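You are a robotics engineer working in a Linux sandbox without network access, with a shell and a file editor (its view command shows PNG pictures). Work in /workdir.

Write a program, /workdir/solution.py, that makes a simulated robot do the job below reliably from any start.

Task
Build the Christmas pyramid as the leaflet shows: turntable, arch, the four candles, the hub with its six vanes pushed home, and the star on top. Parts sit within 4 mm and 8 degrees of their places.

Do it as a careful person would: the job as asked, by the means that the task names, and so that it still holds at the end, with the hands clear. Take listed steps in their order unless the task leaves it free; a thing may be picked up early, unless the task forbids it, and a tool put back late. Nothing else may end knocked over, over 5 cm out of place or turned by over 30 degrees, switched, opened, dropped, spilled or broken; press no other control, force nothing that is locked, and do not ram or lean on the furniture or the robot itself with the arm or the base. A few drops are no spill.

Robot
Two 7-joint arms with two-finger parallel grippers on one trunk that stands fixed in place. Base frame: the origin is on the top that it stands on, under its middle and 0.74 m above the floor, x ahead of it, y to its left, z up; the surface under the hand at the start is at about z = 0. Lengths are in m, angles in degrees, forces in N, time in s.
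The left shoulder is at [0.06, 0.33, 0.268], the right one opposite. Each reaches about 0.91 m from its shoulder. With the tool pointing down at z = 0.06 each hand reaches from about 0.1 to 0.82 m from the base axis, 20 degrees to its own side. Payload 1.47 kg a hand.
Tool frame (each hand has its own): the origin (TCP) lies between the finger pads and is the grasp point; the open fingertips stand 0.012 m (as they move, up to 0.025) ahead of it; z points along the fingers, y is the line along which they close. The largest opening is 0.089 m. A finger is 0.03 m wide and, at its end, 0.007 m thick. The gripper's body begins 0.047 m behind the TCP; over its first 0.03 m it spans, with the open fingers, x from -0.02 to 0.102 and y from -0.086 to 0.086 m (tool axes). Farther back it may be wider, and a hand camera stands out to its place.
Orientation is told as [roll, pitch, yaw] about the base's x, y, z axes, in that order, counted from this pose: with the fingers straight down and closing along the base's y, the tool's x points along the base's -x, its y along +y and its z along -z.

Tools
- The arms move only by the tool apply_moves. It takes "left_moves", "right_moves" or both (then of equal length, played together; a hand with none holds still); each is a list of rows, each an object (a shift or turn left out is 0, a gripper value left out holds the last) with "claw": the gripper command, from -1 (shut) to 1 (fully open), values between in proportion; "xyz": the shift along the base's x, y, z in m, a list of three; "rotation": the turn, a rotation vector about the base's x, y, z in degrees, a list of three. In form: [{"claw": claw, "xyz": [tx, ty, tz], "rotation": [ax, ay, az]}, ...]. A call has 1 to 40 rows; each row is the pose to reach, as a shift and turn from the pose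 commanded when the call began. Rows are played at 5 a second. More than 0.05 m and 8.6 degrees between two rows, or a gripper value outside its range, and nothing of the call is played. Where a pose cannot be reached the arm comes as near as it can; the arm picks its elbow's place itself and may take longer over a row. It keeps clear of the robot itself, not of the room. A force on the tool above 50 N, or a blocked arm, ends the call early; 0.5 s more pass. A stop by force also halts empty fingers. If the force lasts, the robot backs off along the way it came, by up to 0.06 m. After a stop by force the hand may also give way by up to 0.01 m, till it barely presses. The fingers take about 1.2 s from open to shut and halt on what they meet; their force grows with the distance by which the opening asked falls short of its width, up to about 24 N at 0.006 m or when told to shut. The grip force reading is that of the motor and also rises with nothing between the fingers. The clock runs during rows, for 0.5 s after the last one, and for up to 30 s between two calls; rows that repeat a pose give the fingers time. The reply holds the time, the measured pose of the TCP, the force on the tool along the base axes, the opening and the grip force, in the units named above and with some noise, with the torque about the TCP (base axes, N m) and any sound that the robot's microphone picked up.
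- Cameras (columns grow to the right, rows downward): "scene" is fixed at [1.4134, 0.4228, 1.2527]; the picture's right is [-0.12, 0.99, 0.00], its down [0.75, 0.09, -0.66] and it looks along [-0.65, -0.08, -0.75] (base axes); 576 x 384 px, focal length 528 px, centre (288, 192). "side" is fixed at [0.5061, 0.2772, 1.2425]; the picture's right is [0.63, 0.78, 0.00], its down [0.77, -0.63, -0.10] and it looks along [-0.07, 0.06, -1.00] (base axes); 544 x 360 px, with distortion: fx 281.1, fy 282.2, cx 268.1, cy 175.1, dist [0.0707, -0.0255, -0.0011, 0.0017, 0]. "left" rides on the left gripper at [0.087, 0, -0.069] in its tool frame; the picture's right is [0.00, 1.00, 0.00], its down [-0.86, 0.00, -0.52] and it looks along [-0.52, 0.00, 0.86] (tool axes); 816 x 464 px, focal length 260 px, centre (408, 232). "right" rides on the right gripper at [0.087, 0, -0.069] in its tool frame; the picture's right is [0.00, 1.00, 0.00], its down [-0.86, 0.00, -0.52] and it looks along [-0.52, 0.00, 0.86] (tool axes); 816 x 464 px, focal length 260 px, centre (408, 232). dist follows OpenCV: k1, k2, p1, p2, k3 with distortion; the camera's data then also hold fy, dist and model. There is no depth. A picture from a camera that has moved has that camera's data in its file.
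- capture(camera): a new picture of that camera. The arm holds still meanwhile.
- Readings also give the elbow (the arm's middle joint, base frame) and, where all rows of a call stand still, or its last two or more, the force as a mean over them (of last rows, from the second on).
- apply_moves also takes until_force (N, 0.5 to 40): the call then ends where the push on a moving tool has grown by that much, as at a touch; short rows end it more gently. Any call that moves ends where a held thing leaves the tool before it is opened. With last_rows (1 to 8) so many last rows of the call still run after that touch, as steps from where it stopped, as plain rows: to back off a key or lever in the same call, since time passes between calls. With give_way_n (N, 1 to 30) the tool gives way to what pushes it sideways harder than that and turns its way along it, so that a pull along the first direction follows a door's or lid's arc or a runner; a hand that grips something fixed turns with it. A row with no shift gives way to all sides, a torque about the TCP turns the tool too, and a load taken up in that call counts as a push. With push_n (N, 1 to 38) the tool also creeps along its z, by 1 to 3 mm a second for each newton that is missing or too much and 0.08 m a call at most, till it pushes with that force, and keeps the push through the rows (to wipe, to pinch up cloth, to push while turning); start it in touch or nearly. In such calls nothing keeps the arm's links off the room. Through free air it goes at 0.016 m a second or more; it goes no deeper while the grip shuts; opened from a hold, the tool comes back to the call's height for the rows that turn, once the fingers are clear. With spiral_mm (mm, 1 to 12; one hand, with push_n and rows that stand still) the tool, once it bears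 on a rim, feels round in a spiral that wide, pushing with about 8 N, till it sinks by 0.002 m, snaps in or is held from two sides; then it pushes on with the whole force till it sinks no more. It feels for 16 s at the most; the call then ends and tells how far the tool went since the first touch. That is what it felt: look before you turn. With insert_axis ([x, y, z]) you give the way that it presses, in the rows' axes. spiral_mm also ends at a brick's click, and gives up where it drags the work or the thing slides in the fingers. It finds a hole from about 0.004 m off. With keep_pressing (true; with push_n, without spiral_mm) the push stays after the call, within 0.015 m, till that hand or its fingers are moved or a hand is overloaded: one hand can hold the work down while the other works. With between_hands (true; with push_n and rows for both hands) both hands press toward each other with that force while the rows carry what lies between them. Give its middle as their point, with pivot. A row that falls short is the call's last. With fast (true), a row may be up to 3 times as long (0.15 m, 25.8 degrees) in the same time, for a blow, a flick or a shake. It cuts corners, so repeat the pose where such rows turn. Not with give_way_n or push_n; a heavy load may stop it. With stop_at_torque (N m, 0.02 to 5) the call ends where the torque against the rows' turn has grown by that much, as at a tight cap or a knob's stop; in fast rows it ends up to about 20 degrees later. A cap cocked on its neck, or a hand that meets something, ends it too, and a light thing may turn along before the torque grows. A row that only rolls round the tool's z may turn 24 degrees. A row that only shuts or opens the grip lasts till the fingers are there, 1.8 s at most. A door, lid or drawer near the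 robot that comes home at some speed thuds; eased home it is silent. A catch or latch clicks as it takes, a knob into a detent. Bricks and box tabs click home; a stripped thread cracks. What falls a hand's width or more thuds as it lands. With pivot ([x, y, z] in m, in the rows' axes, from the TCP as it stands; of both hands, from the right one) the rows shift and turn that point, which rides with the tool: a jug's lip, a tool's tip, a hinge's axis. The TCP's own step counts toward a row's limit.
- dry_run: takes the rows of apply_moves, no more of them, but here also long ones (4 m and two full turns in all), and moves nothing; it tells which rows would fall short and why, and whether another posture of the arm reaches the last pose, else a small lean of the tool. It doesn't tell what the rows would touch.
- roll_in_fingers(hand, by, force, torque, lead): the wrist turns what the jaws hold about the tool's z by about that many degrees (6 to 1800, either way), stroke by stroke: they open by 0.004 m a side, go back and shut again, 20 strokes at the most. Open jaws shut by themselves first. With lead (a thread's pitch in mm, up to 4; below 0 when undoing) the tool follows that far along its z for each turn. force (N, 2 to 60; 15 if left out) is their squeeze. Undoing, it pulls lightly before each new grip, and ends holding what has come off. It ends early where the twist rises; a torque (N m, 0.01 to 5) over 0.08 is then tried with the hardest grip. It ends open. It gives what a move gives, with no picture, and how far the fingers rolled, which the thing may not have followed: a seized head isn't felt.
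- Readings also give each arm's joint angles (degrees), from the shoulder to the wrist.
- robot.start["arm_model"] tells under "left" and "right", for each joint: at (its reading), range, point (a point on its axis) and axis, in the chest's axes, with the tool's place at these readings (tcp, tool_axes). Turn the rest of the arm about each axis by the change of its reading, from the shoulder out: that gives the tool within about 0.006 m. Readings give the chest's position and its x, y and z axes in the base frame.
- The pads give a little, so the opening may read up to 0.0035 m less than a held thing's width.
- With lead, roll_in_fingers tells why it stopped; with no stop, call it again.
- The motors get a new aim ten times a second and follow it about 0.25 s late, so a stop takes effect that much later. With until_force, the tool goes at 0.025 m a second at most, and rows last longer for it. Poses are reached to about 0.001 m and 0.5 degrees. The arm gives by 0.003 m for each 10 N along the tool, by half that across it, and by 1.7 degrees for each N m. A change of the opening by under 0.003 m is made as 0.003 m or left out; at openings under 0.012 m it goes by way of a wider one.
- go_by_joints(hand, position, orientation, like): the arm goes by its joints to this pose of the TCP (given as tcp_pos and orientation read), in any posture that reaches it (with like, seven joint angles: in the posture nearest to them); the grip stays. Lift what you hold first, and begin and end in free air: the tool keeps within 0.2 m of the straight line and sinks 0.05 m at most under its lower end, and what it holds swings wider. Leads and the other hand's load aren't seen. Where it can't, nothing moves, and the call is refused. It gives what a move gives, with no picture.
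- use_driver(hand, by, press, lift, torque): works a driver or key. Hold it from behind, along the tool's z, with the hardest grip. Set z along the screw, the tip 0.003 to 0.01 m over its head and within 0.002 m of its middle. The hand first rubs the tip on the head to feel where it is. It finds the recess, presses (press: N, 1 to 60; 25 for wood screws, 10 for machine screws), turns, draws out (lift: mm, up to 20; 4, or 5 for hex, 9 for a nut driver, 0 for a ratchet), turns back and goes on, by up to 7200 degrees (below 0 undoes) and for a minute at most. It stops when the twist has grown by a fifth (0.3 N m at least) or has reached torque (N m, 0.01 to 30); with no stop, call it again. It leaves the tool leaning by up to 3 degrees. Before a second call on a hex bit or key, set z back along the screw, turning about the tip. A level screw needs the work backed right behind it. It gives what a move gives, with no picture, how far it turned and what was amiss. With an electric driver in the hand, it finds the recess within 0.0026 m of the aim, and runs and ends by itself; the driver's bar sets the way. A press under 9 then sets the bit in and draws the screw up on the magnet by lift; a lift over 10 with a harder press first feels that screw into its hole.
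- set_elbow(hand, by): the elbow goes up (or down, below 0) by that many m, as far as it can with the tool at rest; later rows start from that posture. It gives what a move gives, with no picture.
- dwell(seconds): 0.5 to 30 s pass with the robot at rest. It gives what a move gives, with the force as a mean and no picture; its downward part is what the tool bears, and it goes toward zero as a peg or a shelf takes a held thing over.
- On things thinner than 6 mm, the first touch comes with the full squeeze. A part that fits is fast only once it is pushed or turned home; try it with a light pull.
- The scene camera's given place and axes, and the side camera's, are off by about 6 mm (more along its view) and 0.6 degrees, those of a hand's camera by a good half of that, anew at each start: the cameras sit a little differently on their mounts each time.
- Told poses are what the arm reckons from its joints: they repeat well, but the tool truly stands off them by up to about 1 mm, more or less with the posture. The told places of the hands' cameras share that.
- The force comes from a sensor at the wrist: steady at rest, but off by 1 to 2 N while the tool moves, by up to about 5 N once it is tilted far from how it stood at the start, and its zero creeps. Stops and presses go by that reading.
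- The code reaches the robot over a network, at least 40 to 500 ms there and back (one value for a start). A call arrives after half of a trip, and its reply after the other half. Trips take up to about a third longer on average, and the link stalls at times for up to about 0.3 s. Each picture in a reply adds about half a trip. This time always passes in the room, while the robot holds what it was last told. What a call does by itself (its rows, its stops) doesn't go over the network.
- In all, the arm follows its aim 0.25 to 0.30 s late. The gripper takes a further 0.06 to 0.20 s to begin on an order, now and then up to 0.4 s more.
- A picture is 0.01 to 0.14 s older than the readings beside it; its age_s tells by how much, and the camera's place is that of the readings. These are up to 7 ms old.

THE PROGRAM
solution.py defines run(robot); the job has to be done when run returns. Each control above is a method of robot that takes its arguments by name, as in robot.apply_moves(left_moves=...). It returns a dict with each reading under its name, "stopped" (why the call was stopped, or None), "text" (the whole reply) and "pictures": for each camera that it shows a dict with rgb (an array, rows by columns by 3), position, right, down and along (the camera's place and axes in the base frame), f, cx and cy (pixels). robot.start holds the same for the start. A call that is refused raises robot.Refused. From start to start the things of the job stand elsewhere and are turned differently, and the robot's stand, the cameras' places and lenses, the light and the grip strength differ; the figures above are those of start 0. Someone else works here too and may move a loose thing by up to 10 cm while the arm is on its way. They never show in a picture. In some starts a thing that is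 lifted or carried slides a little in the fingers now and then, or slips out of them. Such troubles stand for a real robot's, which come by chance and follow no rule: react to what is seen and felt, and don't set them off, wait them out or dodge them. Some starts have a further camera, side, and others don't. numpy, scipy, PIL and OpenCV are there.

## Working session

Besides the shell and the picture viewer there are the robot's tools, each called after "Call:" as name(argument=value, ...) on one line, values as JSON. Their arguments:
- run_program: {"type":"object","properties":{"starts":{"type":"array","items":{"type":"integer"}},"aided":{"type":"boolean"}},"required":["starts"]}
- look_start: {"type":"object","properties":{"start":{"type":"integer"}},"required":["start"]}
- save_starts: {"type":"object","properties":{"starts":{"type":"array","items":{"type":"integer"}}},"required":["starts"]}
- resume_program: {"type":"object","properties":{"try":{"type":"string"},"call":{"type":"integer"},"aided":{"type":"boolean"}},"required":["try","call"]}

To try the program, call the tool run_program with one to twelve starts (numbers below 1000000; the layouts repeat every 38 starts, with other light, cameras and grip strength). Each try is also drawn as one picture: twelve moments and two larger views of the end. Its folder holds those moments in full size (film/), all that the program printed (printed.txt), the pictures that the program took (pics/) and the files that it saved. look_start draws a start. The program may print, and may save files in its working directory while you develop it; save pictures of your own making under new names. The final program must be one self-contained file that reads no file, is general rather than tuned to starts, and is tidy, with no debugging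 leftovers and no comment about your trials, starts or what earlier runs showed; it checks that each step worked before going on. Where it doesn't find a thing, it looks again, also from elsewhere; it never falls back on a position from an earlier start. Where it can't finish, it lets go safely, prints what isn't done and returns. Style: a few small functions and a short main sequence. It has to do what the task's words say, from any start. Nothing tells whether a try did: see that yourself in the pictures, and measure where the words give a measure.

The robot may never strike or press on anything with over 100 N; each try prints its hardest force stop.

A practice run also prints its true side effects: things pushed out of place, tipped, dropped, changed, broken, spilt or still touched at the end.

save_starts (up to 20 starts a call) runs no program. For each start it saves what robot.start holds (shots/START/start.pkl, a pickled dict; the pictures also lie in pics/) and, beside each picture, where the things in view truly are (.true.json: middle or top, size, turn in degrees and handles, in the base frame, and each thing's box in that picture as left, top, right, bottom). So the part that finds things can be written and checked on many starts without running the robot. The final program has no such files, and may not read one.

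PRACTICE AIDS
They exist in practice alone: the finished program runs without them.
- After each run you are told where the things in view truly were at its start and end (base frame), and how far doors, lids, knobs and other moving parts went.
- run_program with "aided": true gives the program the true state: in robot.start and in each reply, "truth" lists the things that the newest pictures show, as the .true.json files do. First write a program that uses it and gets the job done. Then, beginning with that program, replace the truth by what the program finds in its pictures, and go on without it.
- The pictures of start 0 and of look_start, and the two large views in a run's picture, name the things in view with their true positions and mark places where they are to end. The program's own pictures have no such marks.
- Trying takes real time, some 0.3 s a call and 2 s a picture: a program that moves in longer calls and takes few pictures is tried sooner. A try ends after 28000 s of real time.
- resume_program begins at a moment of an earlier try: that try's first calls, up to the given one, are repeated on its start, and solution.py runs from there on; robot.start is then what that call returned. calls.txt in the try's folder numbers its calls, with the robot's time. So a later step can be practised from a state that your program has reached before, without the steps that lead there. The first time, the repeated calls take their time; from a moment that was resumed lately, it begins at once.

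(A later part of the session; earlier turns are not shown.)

View /workdir/runs/040_start449/film.png

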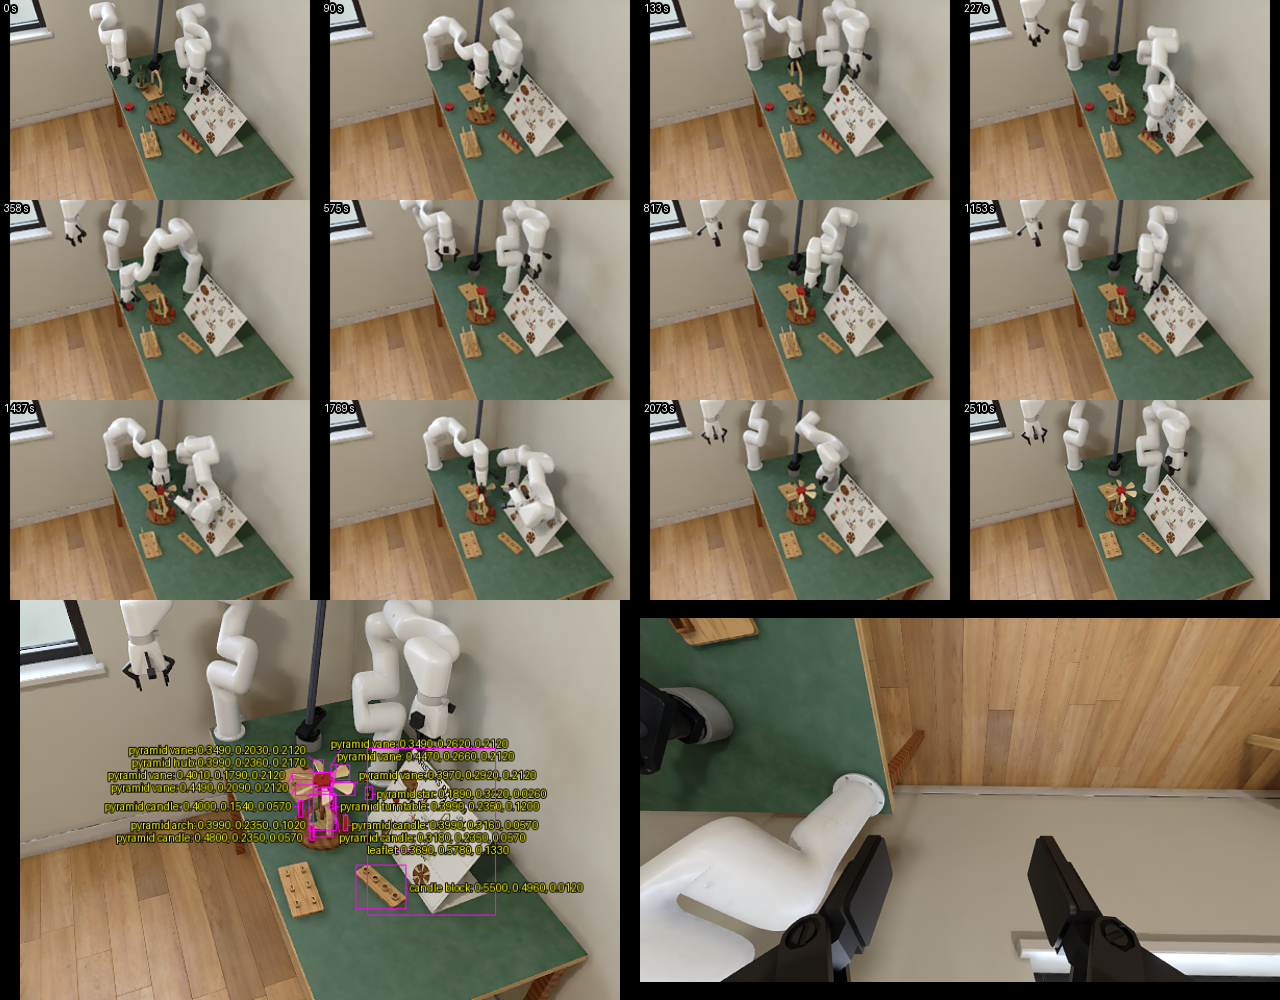

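```bash
cd /workdir; for k in 418 441 450 452; do N=$(grep -n "leant" runs/040_start$k/log.txt | head -1 | cut -d: -f1); echo == $k; sed -n "$((N-12)),$((N+6))p" runs/040_start$k/log.txt | grep -vE "capture|see" | cut -c1-330; done; grep -c leant runs/03[5-9]*/log.txt | grep -v ":0"
```

```text
== 418
choose arch left 129 pitch 0 grip 0 pad [ 0. 10.] 6
   [42 382s/5.7] go_by_j right t=102.2 [ 370.5 -384.1  391.1] [0.0, 0.0, 155.8] F [0.0, -0.2, 0.2] w 44.8 [-10 -30   0 118   0  92  14] 
   [43 385s/3.5] apply_m left t=103.9 [317.3 319.4 220.6] [0.0, -18.8, -45.3] F [0.0, -0.1, 0.3] w 45.1  
   [44 393s/4.9] go_by_j left t=108.3 [358.4 430.8 390.5] [0.1, -0.3, -67.3] F [0.0, -0.3, 0.1] w 45.1 [-19 -30   0 118   0  92  94] 
   [45 398s/5.5] go_by_j left t=111.7 [103.9  18.6 390.7] [-0.1, -0.2, 63.3] F [0.0, -0.1, 0.6] w 45.1 [ 80 -30   2 118   1  92 -36] 
   [46 400s/2.1] go_by_j left t=113.2 [134.6 131.4 319.3] [-0.1, 0.0, 47.5] F [-0.2, -0.1, 0.5] w 45.1 [110 -60 -22 142 -19  96 -36] 
   [47 402s/1.8] go_by_j left t=114.5 [134.4 191.4 239.3] [-0.1, 0.1, 47.6] F [0.0, -0.1, 0.7] w 45.1 [102 -80 -22 160 -22  98 -38] 
   [49 410s/4.0] apply_m left t=117.2 [133.5 190.  205.2] [-0.1, 0.1, 47.6] F [-0.2, 0.1, 0.7] w 45.1  
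   [51 417s/4.4] apply_m left t=120.7 [133.4 190.4 178.2] [0.2, 0.0, 47.3] F [0.3, -0.4, 0.7] w 45.1  the left upper arm leant on something, up to 26 N
   [52 421s/4.0] apply_m left t=122.2 [133.9 190.2 178.7] [0.3, 0.1, 47.3] F [0.3, -0.2, 1.5] w 14.0  the left upper arm leant on something, up to 36 N | 
   [53 431s/10.3] apply_m left t=126.4 [135.  190.1 260.8] [0.1, 0.1, 47.5] F [0.1, -0.1, 0.3] w 14.0  the left upper arm leant on something, up to 30 N | 
   [54 454s/15.4] go_by_j left t=134.0 [134.5 130.3 340.9] [0.1, 0.1, 47.6] F [0.0, 0.4, 0.1] w 14.0 [106 -57 -19 138 -16  98 -39] 
   [55 458s/4.0] go_by_j left t=135.4 [202.8 129.5 284.2] [-8.2, -41.0, 46.9] F [0.1, 0.2, 0.7] w 14.0 [ 86 -35   3 144 -33  95 -44] 
   [56 465s/6.5] go_by_j left t=137.9 [399.5 298.3 348.6] [0.0, -0.3, 45.1] F [-0.3, 0.4, 0.0] w 14.0 [  14  -27   -6  123   -3   84 -127] 
   [57 468s/2.9] go_by_j left t=139.1 [398.3 237.2 268.3] [0.0, -0.4, 45.0] F [0.4, 0.3, 0.0] w 14.0 [  17  -25   -1  134   -1   70 -119] 
== 441
===== turntable
choose turntable left 106 pitch 0 grip 0 pad [ 0. 10.] 34
   [19 264s/36.7] go_by_j right t=58.5 [ 369.8 -383.9  389.9] [0.1, 0.2, 141.2] F [0.1, -0.2, -0.1] w 88.8 [-10 -30   0 118   0  92  29] 
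   [20 267s/2.8] apply_m left t=60.0 [318.2 510.5 390.5] [0.1, 0.2, 134.5] F [-0.1, 0.0, 0.3] w 44.8  
   [21 275s/6.7] go_by_j left t=64.3 [ 93.7  17.4 390.5] [-0.2, 0.2, 134.1] F [-0.4, 0.1, 0.5] w 44.8 [ 84 -30   0 118   0  92  38] 
   [22 279s/4.2] go_by_j left t=65.9 [ 71.6 159.3 314.6] [0.2, 0.2, 118.4] F [0.0, 0.0, 0.2] w 44.8 [113 -66 -13 146 -12  98  44] 
   [23 281s/1.8] go_by_j left t=67.0 [124.2 189.5 234.8] [0.3, -0.2, 118.4] F [-0.1, 0.1, 0.2] w 44.8 [102 -79 -21 162 -20  96  34] 
   [25 288s/4.1] apply_m left t=69.9 [123.9 188.9 199.5] [0.2, -0.1, 118.5] F [-0.2, -0.1, 0.2] w 44.8  
   [27 298s/6.0] apply_m left t=73.8 [120.7 187.8 176.8] [0.4, -0.4, 117.5] F [0.1, 0.0, 0.1] w 44.8  the left upper arm leant on something, up to 63 N | | | stopped in row 11 (left hand): the arm was blocked (upper arm on something outside); the commanded pose 
   [28 302s/3.7] apply_m left t=76.2 [123.3 189.2 215.7] [-0.2, -0.2, 118.5] F [0.0, -0.1, 0.0] w 44.8  | 
Trying again, as the hand did not get to the turntable.
===== turntable
choose turntable left 98 pitch 0 grip 0 pad [ 0. 10.] 34
   [29 306s/3.1] go_by_j left t=78.2 [ 71.  159.1 295.8] [-0.5, 0.0, 118.5] F [-0.3, 0.1, 0.1] w 44.8 [113 -67 -13 150 -12  96  45] | 
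   [30 308s/2.0] go_by_j left t=79.5 [123.7 189.7 235.1] [-0.2, -0.1, 148.7] F [0.0, 0.1, 0.2] w 44.8 [105 -80 -22 161 -22  97  66] | 
== 450
===== turntable
choose turntable left 95 pitch 10 grip 0 pad [ 0. 10.] 70
   [19 304s/37.2] go_by_j right t=62.3 [ 369.  -385.1  390.3] [-0.1, 0.1, 141.0] F [-0.5, 0.0, -0.4] w 88.7 [-10 -30   0 118   0  92  29] 
   [20 308s/4.0] apply_m left t=64.7 [317.8 510.9 390.6] [-0.1, 0.0, 134.6] F [0.0, -0.1, 0.1] w 44.5  
   [21 315s/5.9] go_by_j left t=69.0 [117.6  21.  391.2] [0.1, -0.1, 89.2] F [0.1, 0.1, -0.1] w 44.5 [ 77 -30   2 118   1  92 -12] 
   [22 318s/2.9] go_by_j left t=70.6 [104.1 190.8 315.1] [0.0, -9.9, 73.8] F [0.2, 0.1, -0.3] w 44.5 [106 -62 -13 144 -13 107  -8] 
   [23 320s/1.6] go_by_j left t=71.9 [155.7 221.1 234.4] [0.1, -9.9, 73.9] F [0.0, -0.3, -0.2] w 44.5 [ 99 -74 -23 159 -24 104 -16] 
   [25 326s/3.3] apply_m left t=74.8 [155.1 220.4 200. ] [0.0, -9.9, 73.9] F [0.0, -0.1, 0.1] w 44.5  
   [27 337s/6.4] apply_m left t=78.6 [153.9 220.  174.2] [0.1, -9.9, 73.5] F [0.1, 0.0, 0.1] w 44.5  the left upper arm leant on something, up to 31 N | 
   [28 340s/2.6] apply_m left t=80.4 [153.5 220.  174.7] [-0.1, -10.0, 73.6] F [0.2, -0.3, 0.9] w 6.1  the left upper arm leant on something, up to 39 N | 
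   [29 348s/8.2] apply_m left t=83.6 [154.4 220.2 224.7] [-0.2, -10.1, 74.0] F [0.1, 0.1, -0.7] w 6.1  the left upper arm leant on something, up to 36 N | 
   [30 365s/11.1] go_by_j left t=89.4 [ 57.  152.3 297.4] [29.3, 9.9, 64.2] F [0.1, 0.0, -0.9] w 6.1 [120 -71 -37 148  -4  94 -14] 
   [31 372s/6.4] go_by_j left t=91.3 [136.7  24.6 390.9] [0.0, 0.0, 88.9] F [-0.5, 0.0, -0.5] w 6.1 [ 74 -30   2 118   1  92 -16] 
   [32 376s/4.2] go_by_j left t=93.4 [403.5 235.8 246.5] [0.1, -10.0, 165.1] F [-0.1, 0.5, -0.9] w 6.1 [ 15 -14   0 127   0  77   0] 
   watch 85 13
== 452
===== turntable
choose turntable left 103 pitch 0 grip 0 pad [ 0. 10.] 34
   [21 271s/37.6] go_by_j right t=67.3 [ 370.7 -384.3  390.8] [0.1, -0.2, 141.4] F [0.0, 0.2, 0.0] w 88.8 [-10 -30   0 118   0  92  29] 
   [22 274s/3.1] apply_m left t=69.3 [318.3 510.2 391.1] [0.0, -0.1, 134.2] F [-0.2, 0.1, 0.1] w 44.4  
   [23 282s/7.2] go_by_j left t=73.9 [ 90.8  17.3 390.2] [-0.1, 0.0, 137.6] F [-0.4, 0.2, 0.1] w 44.4 [ 81 -30   2 118   1  92  41] 
   [24 287s/4.5] go_by_j left t=75.9 [ 73.  157.7 314.8] [0.0, 0.1, 121.9] F [-0.2, 0.3, 0.3] w 44.4 [112 -65 -12 146 -11  98  47] 
   [25 289s/2.1] go_by_j left t=77.4 [125.1 187.2 235.3] [0.2, 0.0, 122.0] F [-0.3, 0.2, 0.2] w 44.4 [103 -79 -22 161 -21  96  38] 
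   [27 298s/5.4] apply_m left t=81.0 [124.3 187.3 199.7] [0.1, 0.0, 122.0] F [-0.2, 0.2, 0.3] w 44.4  
   [29 307s/5.4] apply_m left t=85.1 [123.  186.8 173.9] [0.2, -0.1, 121.7] F [0.1, 0.1, 0.0] w 44.4  the left upper arm leant on something, up to 21 N
   [30 310s/3.4] apply_m left t=87.0 [124.3 187.5 174. ] [0.1, -0.2, 122.0] F [0.1, 0.4, 0.1] w 6.0  the left upper arm leant on something, up to 28 N
   [31 318s/7.7] apply_m left t=90.2 [124.7 187.5 224.1] [0.2, -0.2, 122.0] F [0.2, 0.1, -0.8] w 6.0  
   [32 346s/18.3] go_by_j left t=100.9 [ 73.  158.3 304.2] [0.1, 0.0, 122.1] F [-0.2, 0.1, -0.7] w 6.0 [111 -66 -13 148 -12  97  47] 
   [33 351s/5.0] go_by_j left t=102.9 [117.8  20.2 390.6] [-0.1, 0.0, 138.2] F [-0.1, 0.3, -0.7] w 6.0 [ 77 -30   2 118   1  92  37] 
   [34 356s/4.8] go_by_j left t=104.7 [273.4  98.1 390.5] [0.0, 0.0, 151.6] F [-0.2, 0.0, -0.6] w 6.0 [ 45 -30   1 118   1  92  18] 
   [35 359s/3.1] go_by_j left t=106.5 [399.6 237.  245.9] [0.0, -0.1, 165.0] F [-0.1, 0.2, -0.5] w 6.0 [ 15 -24   0 137   0  67   0] 
runs/036_start1008/log.txt:1
runs/037_start1009/log.txt:1
runs/039_start394/log.txt:3
```

```bash
cd /workdir; N=$(grep -n "===== star" runs/040_start449/log.txt | head -1 | cut -d: -f1); sed -n "$N,$((N+32))p" runs/040_start449/log.txt | cut -c1-300; grep "choose star" runs/040_start449/log.txt; echo;  N=$(grep -n "===== star" runs/040_start442/log.txt | head -1 | cut -d: -f1); sed -n "$N,$((N+32))p" runs/040_start442/log.txt | grep -vE "capture|see"| cut -c1-300
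```

```text
===== star
choose star left 291 pitch 20 grip 1 pad [ 0. 10.] 26
   [710 4153s/6.1] go_by_j right t=1800.5 [ 369.7 -384.8  390.5] [-0.3, 0.0, -134.5] F [0.2, 0.0, -0.1] w 76.4 [ -9 -30  -1 118   0  92 -55] 
   [711 4155s/1.8] apply_m left t=1802.0 [446.3 339.7 186.6] [122.3, -17.2, 109.1] F [0.4, -0.5, -0.6] w 52.1  
   [712 4159s/2.9] go_by_j left t=1804.2 [381.2 469.4 347.7] [96.7, -66.6, 147.1] F [0.7, -0.4, 0.1] w 52.1 [-29  36 -21  81  43 156   3] 
   [713 4162s/3.6] go_by_j left t=1807.1 [ 62.3  25.3 336.7] [67.7, -11.5, 76.0] F [0.2, -1.2, -1.0] w 52.1 [ 19  -1  38 117  42 120 -38] 
   REFUSED go_by_joints it found no way there; nothing moved
   [714 4165s/2.9] go_by_j left t=1809.8 [107.4  94.1 219.6] [36.8, -13.9, 104.8] F [0.0, -1.3, -0.6] w 52.1 [-13 -46  52 143  45 112 -54] 
   REFUSED go_by_joints it found no way there; nothing moved
   [715 4168s/1.8] go_by_j left t=1811.2 [164.8 180.8 144.7] [19.5, -17.9, 124.9] F [0.1, -1.3, -0.5] w 52.1 [-28 -65  58 156  45 105 -60] 
   REFUSED go_by_joints it found no way there; nothing moved
   REFUSED go_by_joints it found no way there; nothing moved
   [716 4170s/1.5] go_by_j left t=1812.9 [139.2 178.5 202.7] [44.8, -17.9, 128.9] F [-0.1, -1.0, -0.4] w 52.1 [-38 -53  48 154  41 120 -62] 
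   REFUSED go_by_joints it found no way there; nothing moved
   REFUSED go_by_joints it found no way there; nothing moved
   REFUSED go_by_joints it found no way there; nothing moved
   REFUSED go_by_joints it found no way there; nothing moved
   REFUSED go_by_joints it found no way there; nothing moved
   [717 4174s/1.8] go_by_j left t=1815.3 [187.3 197.4 251. ] [44.7, -17.7, 129.1] F [0.0, -1.5, -0.1] w 52.1 [-46 -44  46 142  34 121 -62] 
   REFUSED go_by_joints it found no way there; nothing moved
   REFUSED go_by_joints it found no way there; nothing moved
   [718 4176s/1.4] go_by_j left t=1816.7 [175.7 208.5 259.4] [44.7, -17.8, 129.1] F [0.3, -1.5, -0.3] w 52.1 [-40 -43  39 144  31 121 -60] 
   REFUSED go_by_joints it found no way there; nothing moved
Trying again, as the left arm finds no way.
===== star
choose star left 507 pitch 20 grip 1 pad [ 0. 10.] 26
   REFUSED go_by_joints it found no way there; nothing moved
   REFUSED go_by_joints it found no way there; nothing moved
   REFUSED go_by_joints it found no way there; nothing moved
   [719 4184s/2.3] go_by_j left t=1820.4 [175.5 207.7 330.8] [44.6, -17.7, 129.2] F [0.2, -1.3, -0.5] w 52.1 [-37 -42  32 134  28 131 -55] 
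   REFUSED go_by_joints it found no way there; nothing moved
   REFUSED go_by_joints it found no way there; nothing moved
   [720 4187s/1.5] go_by_j left t=1821.7 [162.5 217.  334. ] [44.7, -17.7, 129.2] F [0.0, -1.3, -0.3] w 52.1 [-39 -45  31 135  26 133 -59] 
choose star left 291 pitch 20 grip 1 pad [ 0. 10.] 26
choose star left 507 pitch 20 grip 1 pad [ 0. 10.] 26
choose star left 795 pitch 20 grip 1 pad [ 0. 10.] 26

===== star
choose star left 147 pitch 20 grip 0 pad [ 0. 10.] 32
   [409 2178s/3.9] go_by_j right t=784.0 [ 369.8 -384.5  390.3] [0.1, -0.1, 159.7] F [0.5, 0.1, 0.0] w 76.4 [-10 -30   0 118   0  92  10] 
   [410 2180s/1.3] apply_m left t=785.1 [421.8 366.7 211.7] [-89.6, 35.6, -10.0] F [-2.7, 1.9, 2.8] w 30.0  
   [411 2185s/3.9] go_by_j left t=788.8 [422.4 426.5 291.9] [-89.6, 35.6, -10.0] F [-2.8, 1.9, 2.7] w 30.0 [-18  32 -32  98  55 139 154] 
   [412 2188s/2.8] go_by_j left t=791.0 [421.6 367.2 361.8] [-89.5, 35.7, -9.9] F [-2.9, 2.0, 2.8] w 30.0 [ 11  27 -61 106  66 146 160] 
   [413 2191s/2.9] go_by_j left t=793.4 [318.3 -31.1 320.5] [-26.1, -41.8, -83.8] F [-1.9, 0.7, 0.9] w 30.0 [ 50 -13 -16 126  48  70 102] 
   [414 2195s/3.6] go_by_j left t=796.2 [106.3  86.  109.2] [14.2, -19.9, -109.2] F [-0.2, 0.4, 0.8] w 30.0 [121 -28 -16 167 132 -28  40] 
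   [415 2197s/1.9] go_by_j left t=797.5 [ 57.5  71.5 114. ] [0.0, -20.1, -88.9] F [-0.5, 0.2, 0.4] w 30.0 [140 -26 -30 160 138 -31  56] 
   [417 2203s/3.8] apply_m left t=800.7 [56.6 74.1 78.1] [0.0, -20.2, -89.1] F [-0.3, 0.2, 0.4] w 30.0  
   [419 2208s/3.9] apply_m left t=804.7 [56.3 72.6 53.9] [0.0, -20.3, -89.1] F [-0.5, 0.2, 0.4] w 30.0  
   [420 2211s/2.5] apply_m left t=806.4 [56.4 72.6 53.8] [0.0, -20.2, -89.1] F [-0.4, 0.3, 0.4] w 4.0  
   [421 2218s/6.7] apply_m left t=809.3 [ 56.6  72.4 100.2] [-0.1, -19.8, -89.0] F [-0.4, 0.1, 0.1] w 4.0  
   [422 2245s/18.7] go_by_j left t=819.1 [ 55.8  96.  166.1] [0.0, -19.9, -89.2] F [-0.7, 0.1, 0.3] w 4.0 [139 -39 -25 158 144 -45  50] 
   REFUSED go_by_joints it found no way there; nothing moved
   REFUSED go_by_joints it found no way there; nothing moved
   [423 2250s/3.3] go_by_j left t=820.8 [ 81.3 -61.  263.5] [10.7, -49.8, -106.4] F [-1.5, 1.2, 1.3] w 4.0 [121 -34 -17 150 123 -20  48] 
   REFUSED go_by_joints it found no way there; nothing moved
   REFUSED go_by_joints it found no way there; nothing moved
   REFUSED go_by_joints it found no way there; nothing moved
   [424 2277s/5.1] go_by_j left t=829.8 [ 110.5 -138.7  371.4] [47.5, -56.8, -150.6] F [-2.2, 1.6, 1.9] w 4.0 [102 -32 -10 144 100   3  47] 
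   [425 2280s/3.3] go_by_j left t=831.1 [ 125.5 -160.9  438.5] [65.0, -41.7, -179.6] F [-2.5, 1.6, 2.0] w 4.0 [ 91 -30 -11 137  78  22  43] 
   [426 2285s/5.1] go_by_j left t=832.9 [205.8 -74.4 402. ] [35.6, -10.9, 168.2] F [-1.9, 0.1, 0.6] w 4.0 [ 59 -26  -3 124  34  66  38] 
   [427 2289s/4.0] go_by_j left t=834.5 [234.9  68.3 390.7] [0.0, -0.1, 162.3] F [-0.2, -0.4, -0.2] w 4.0 [ 54 -30   2 118   1  92  38] 
   [428 2294s/4.9] go_by_j left t=836.2 [402.8 236.2 325.1] [-0.2, -20.4, -159.8] F [-1.1, -0.5, -0.5] w 4.0 [  9  -9  -1 110  10  98  28] 
   watch 56 13
   [429 2303s/8.6] go_by_j right t=839.6 [440.  125.3 420.1] [0.0, -18.7, 110.4] F [0.5, -0.2, -0.1] w 76.4 [ 40  21   5  62  15  90 115] 
```

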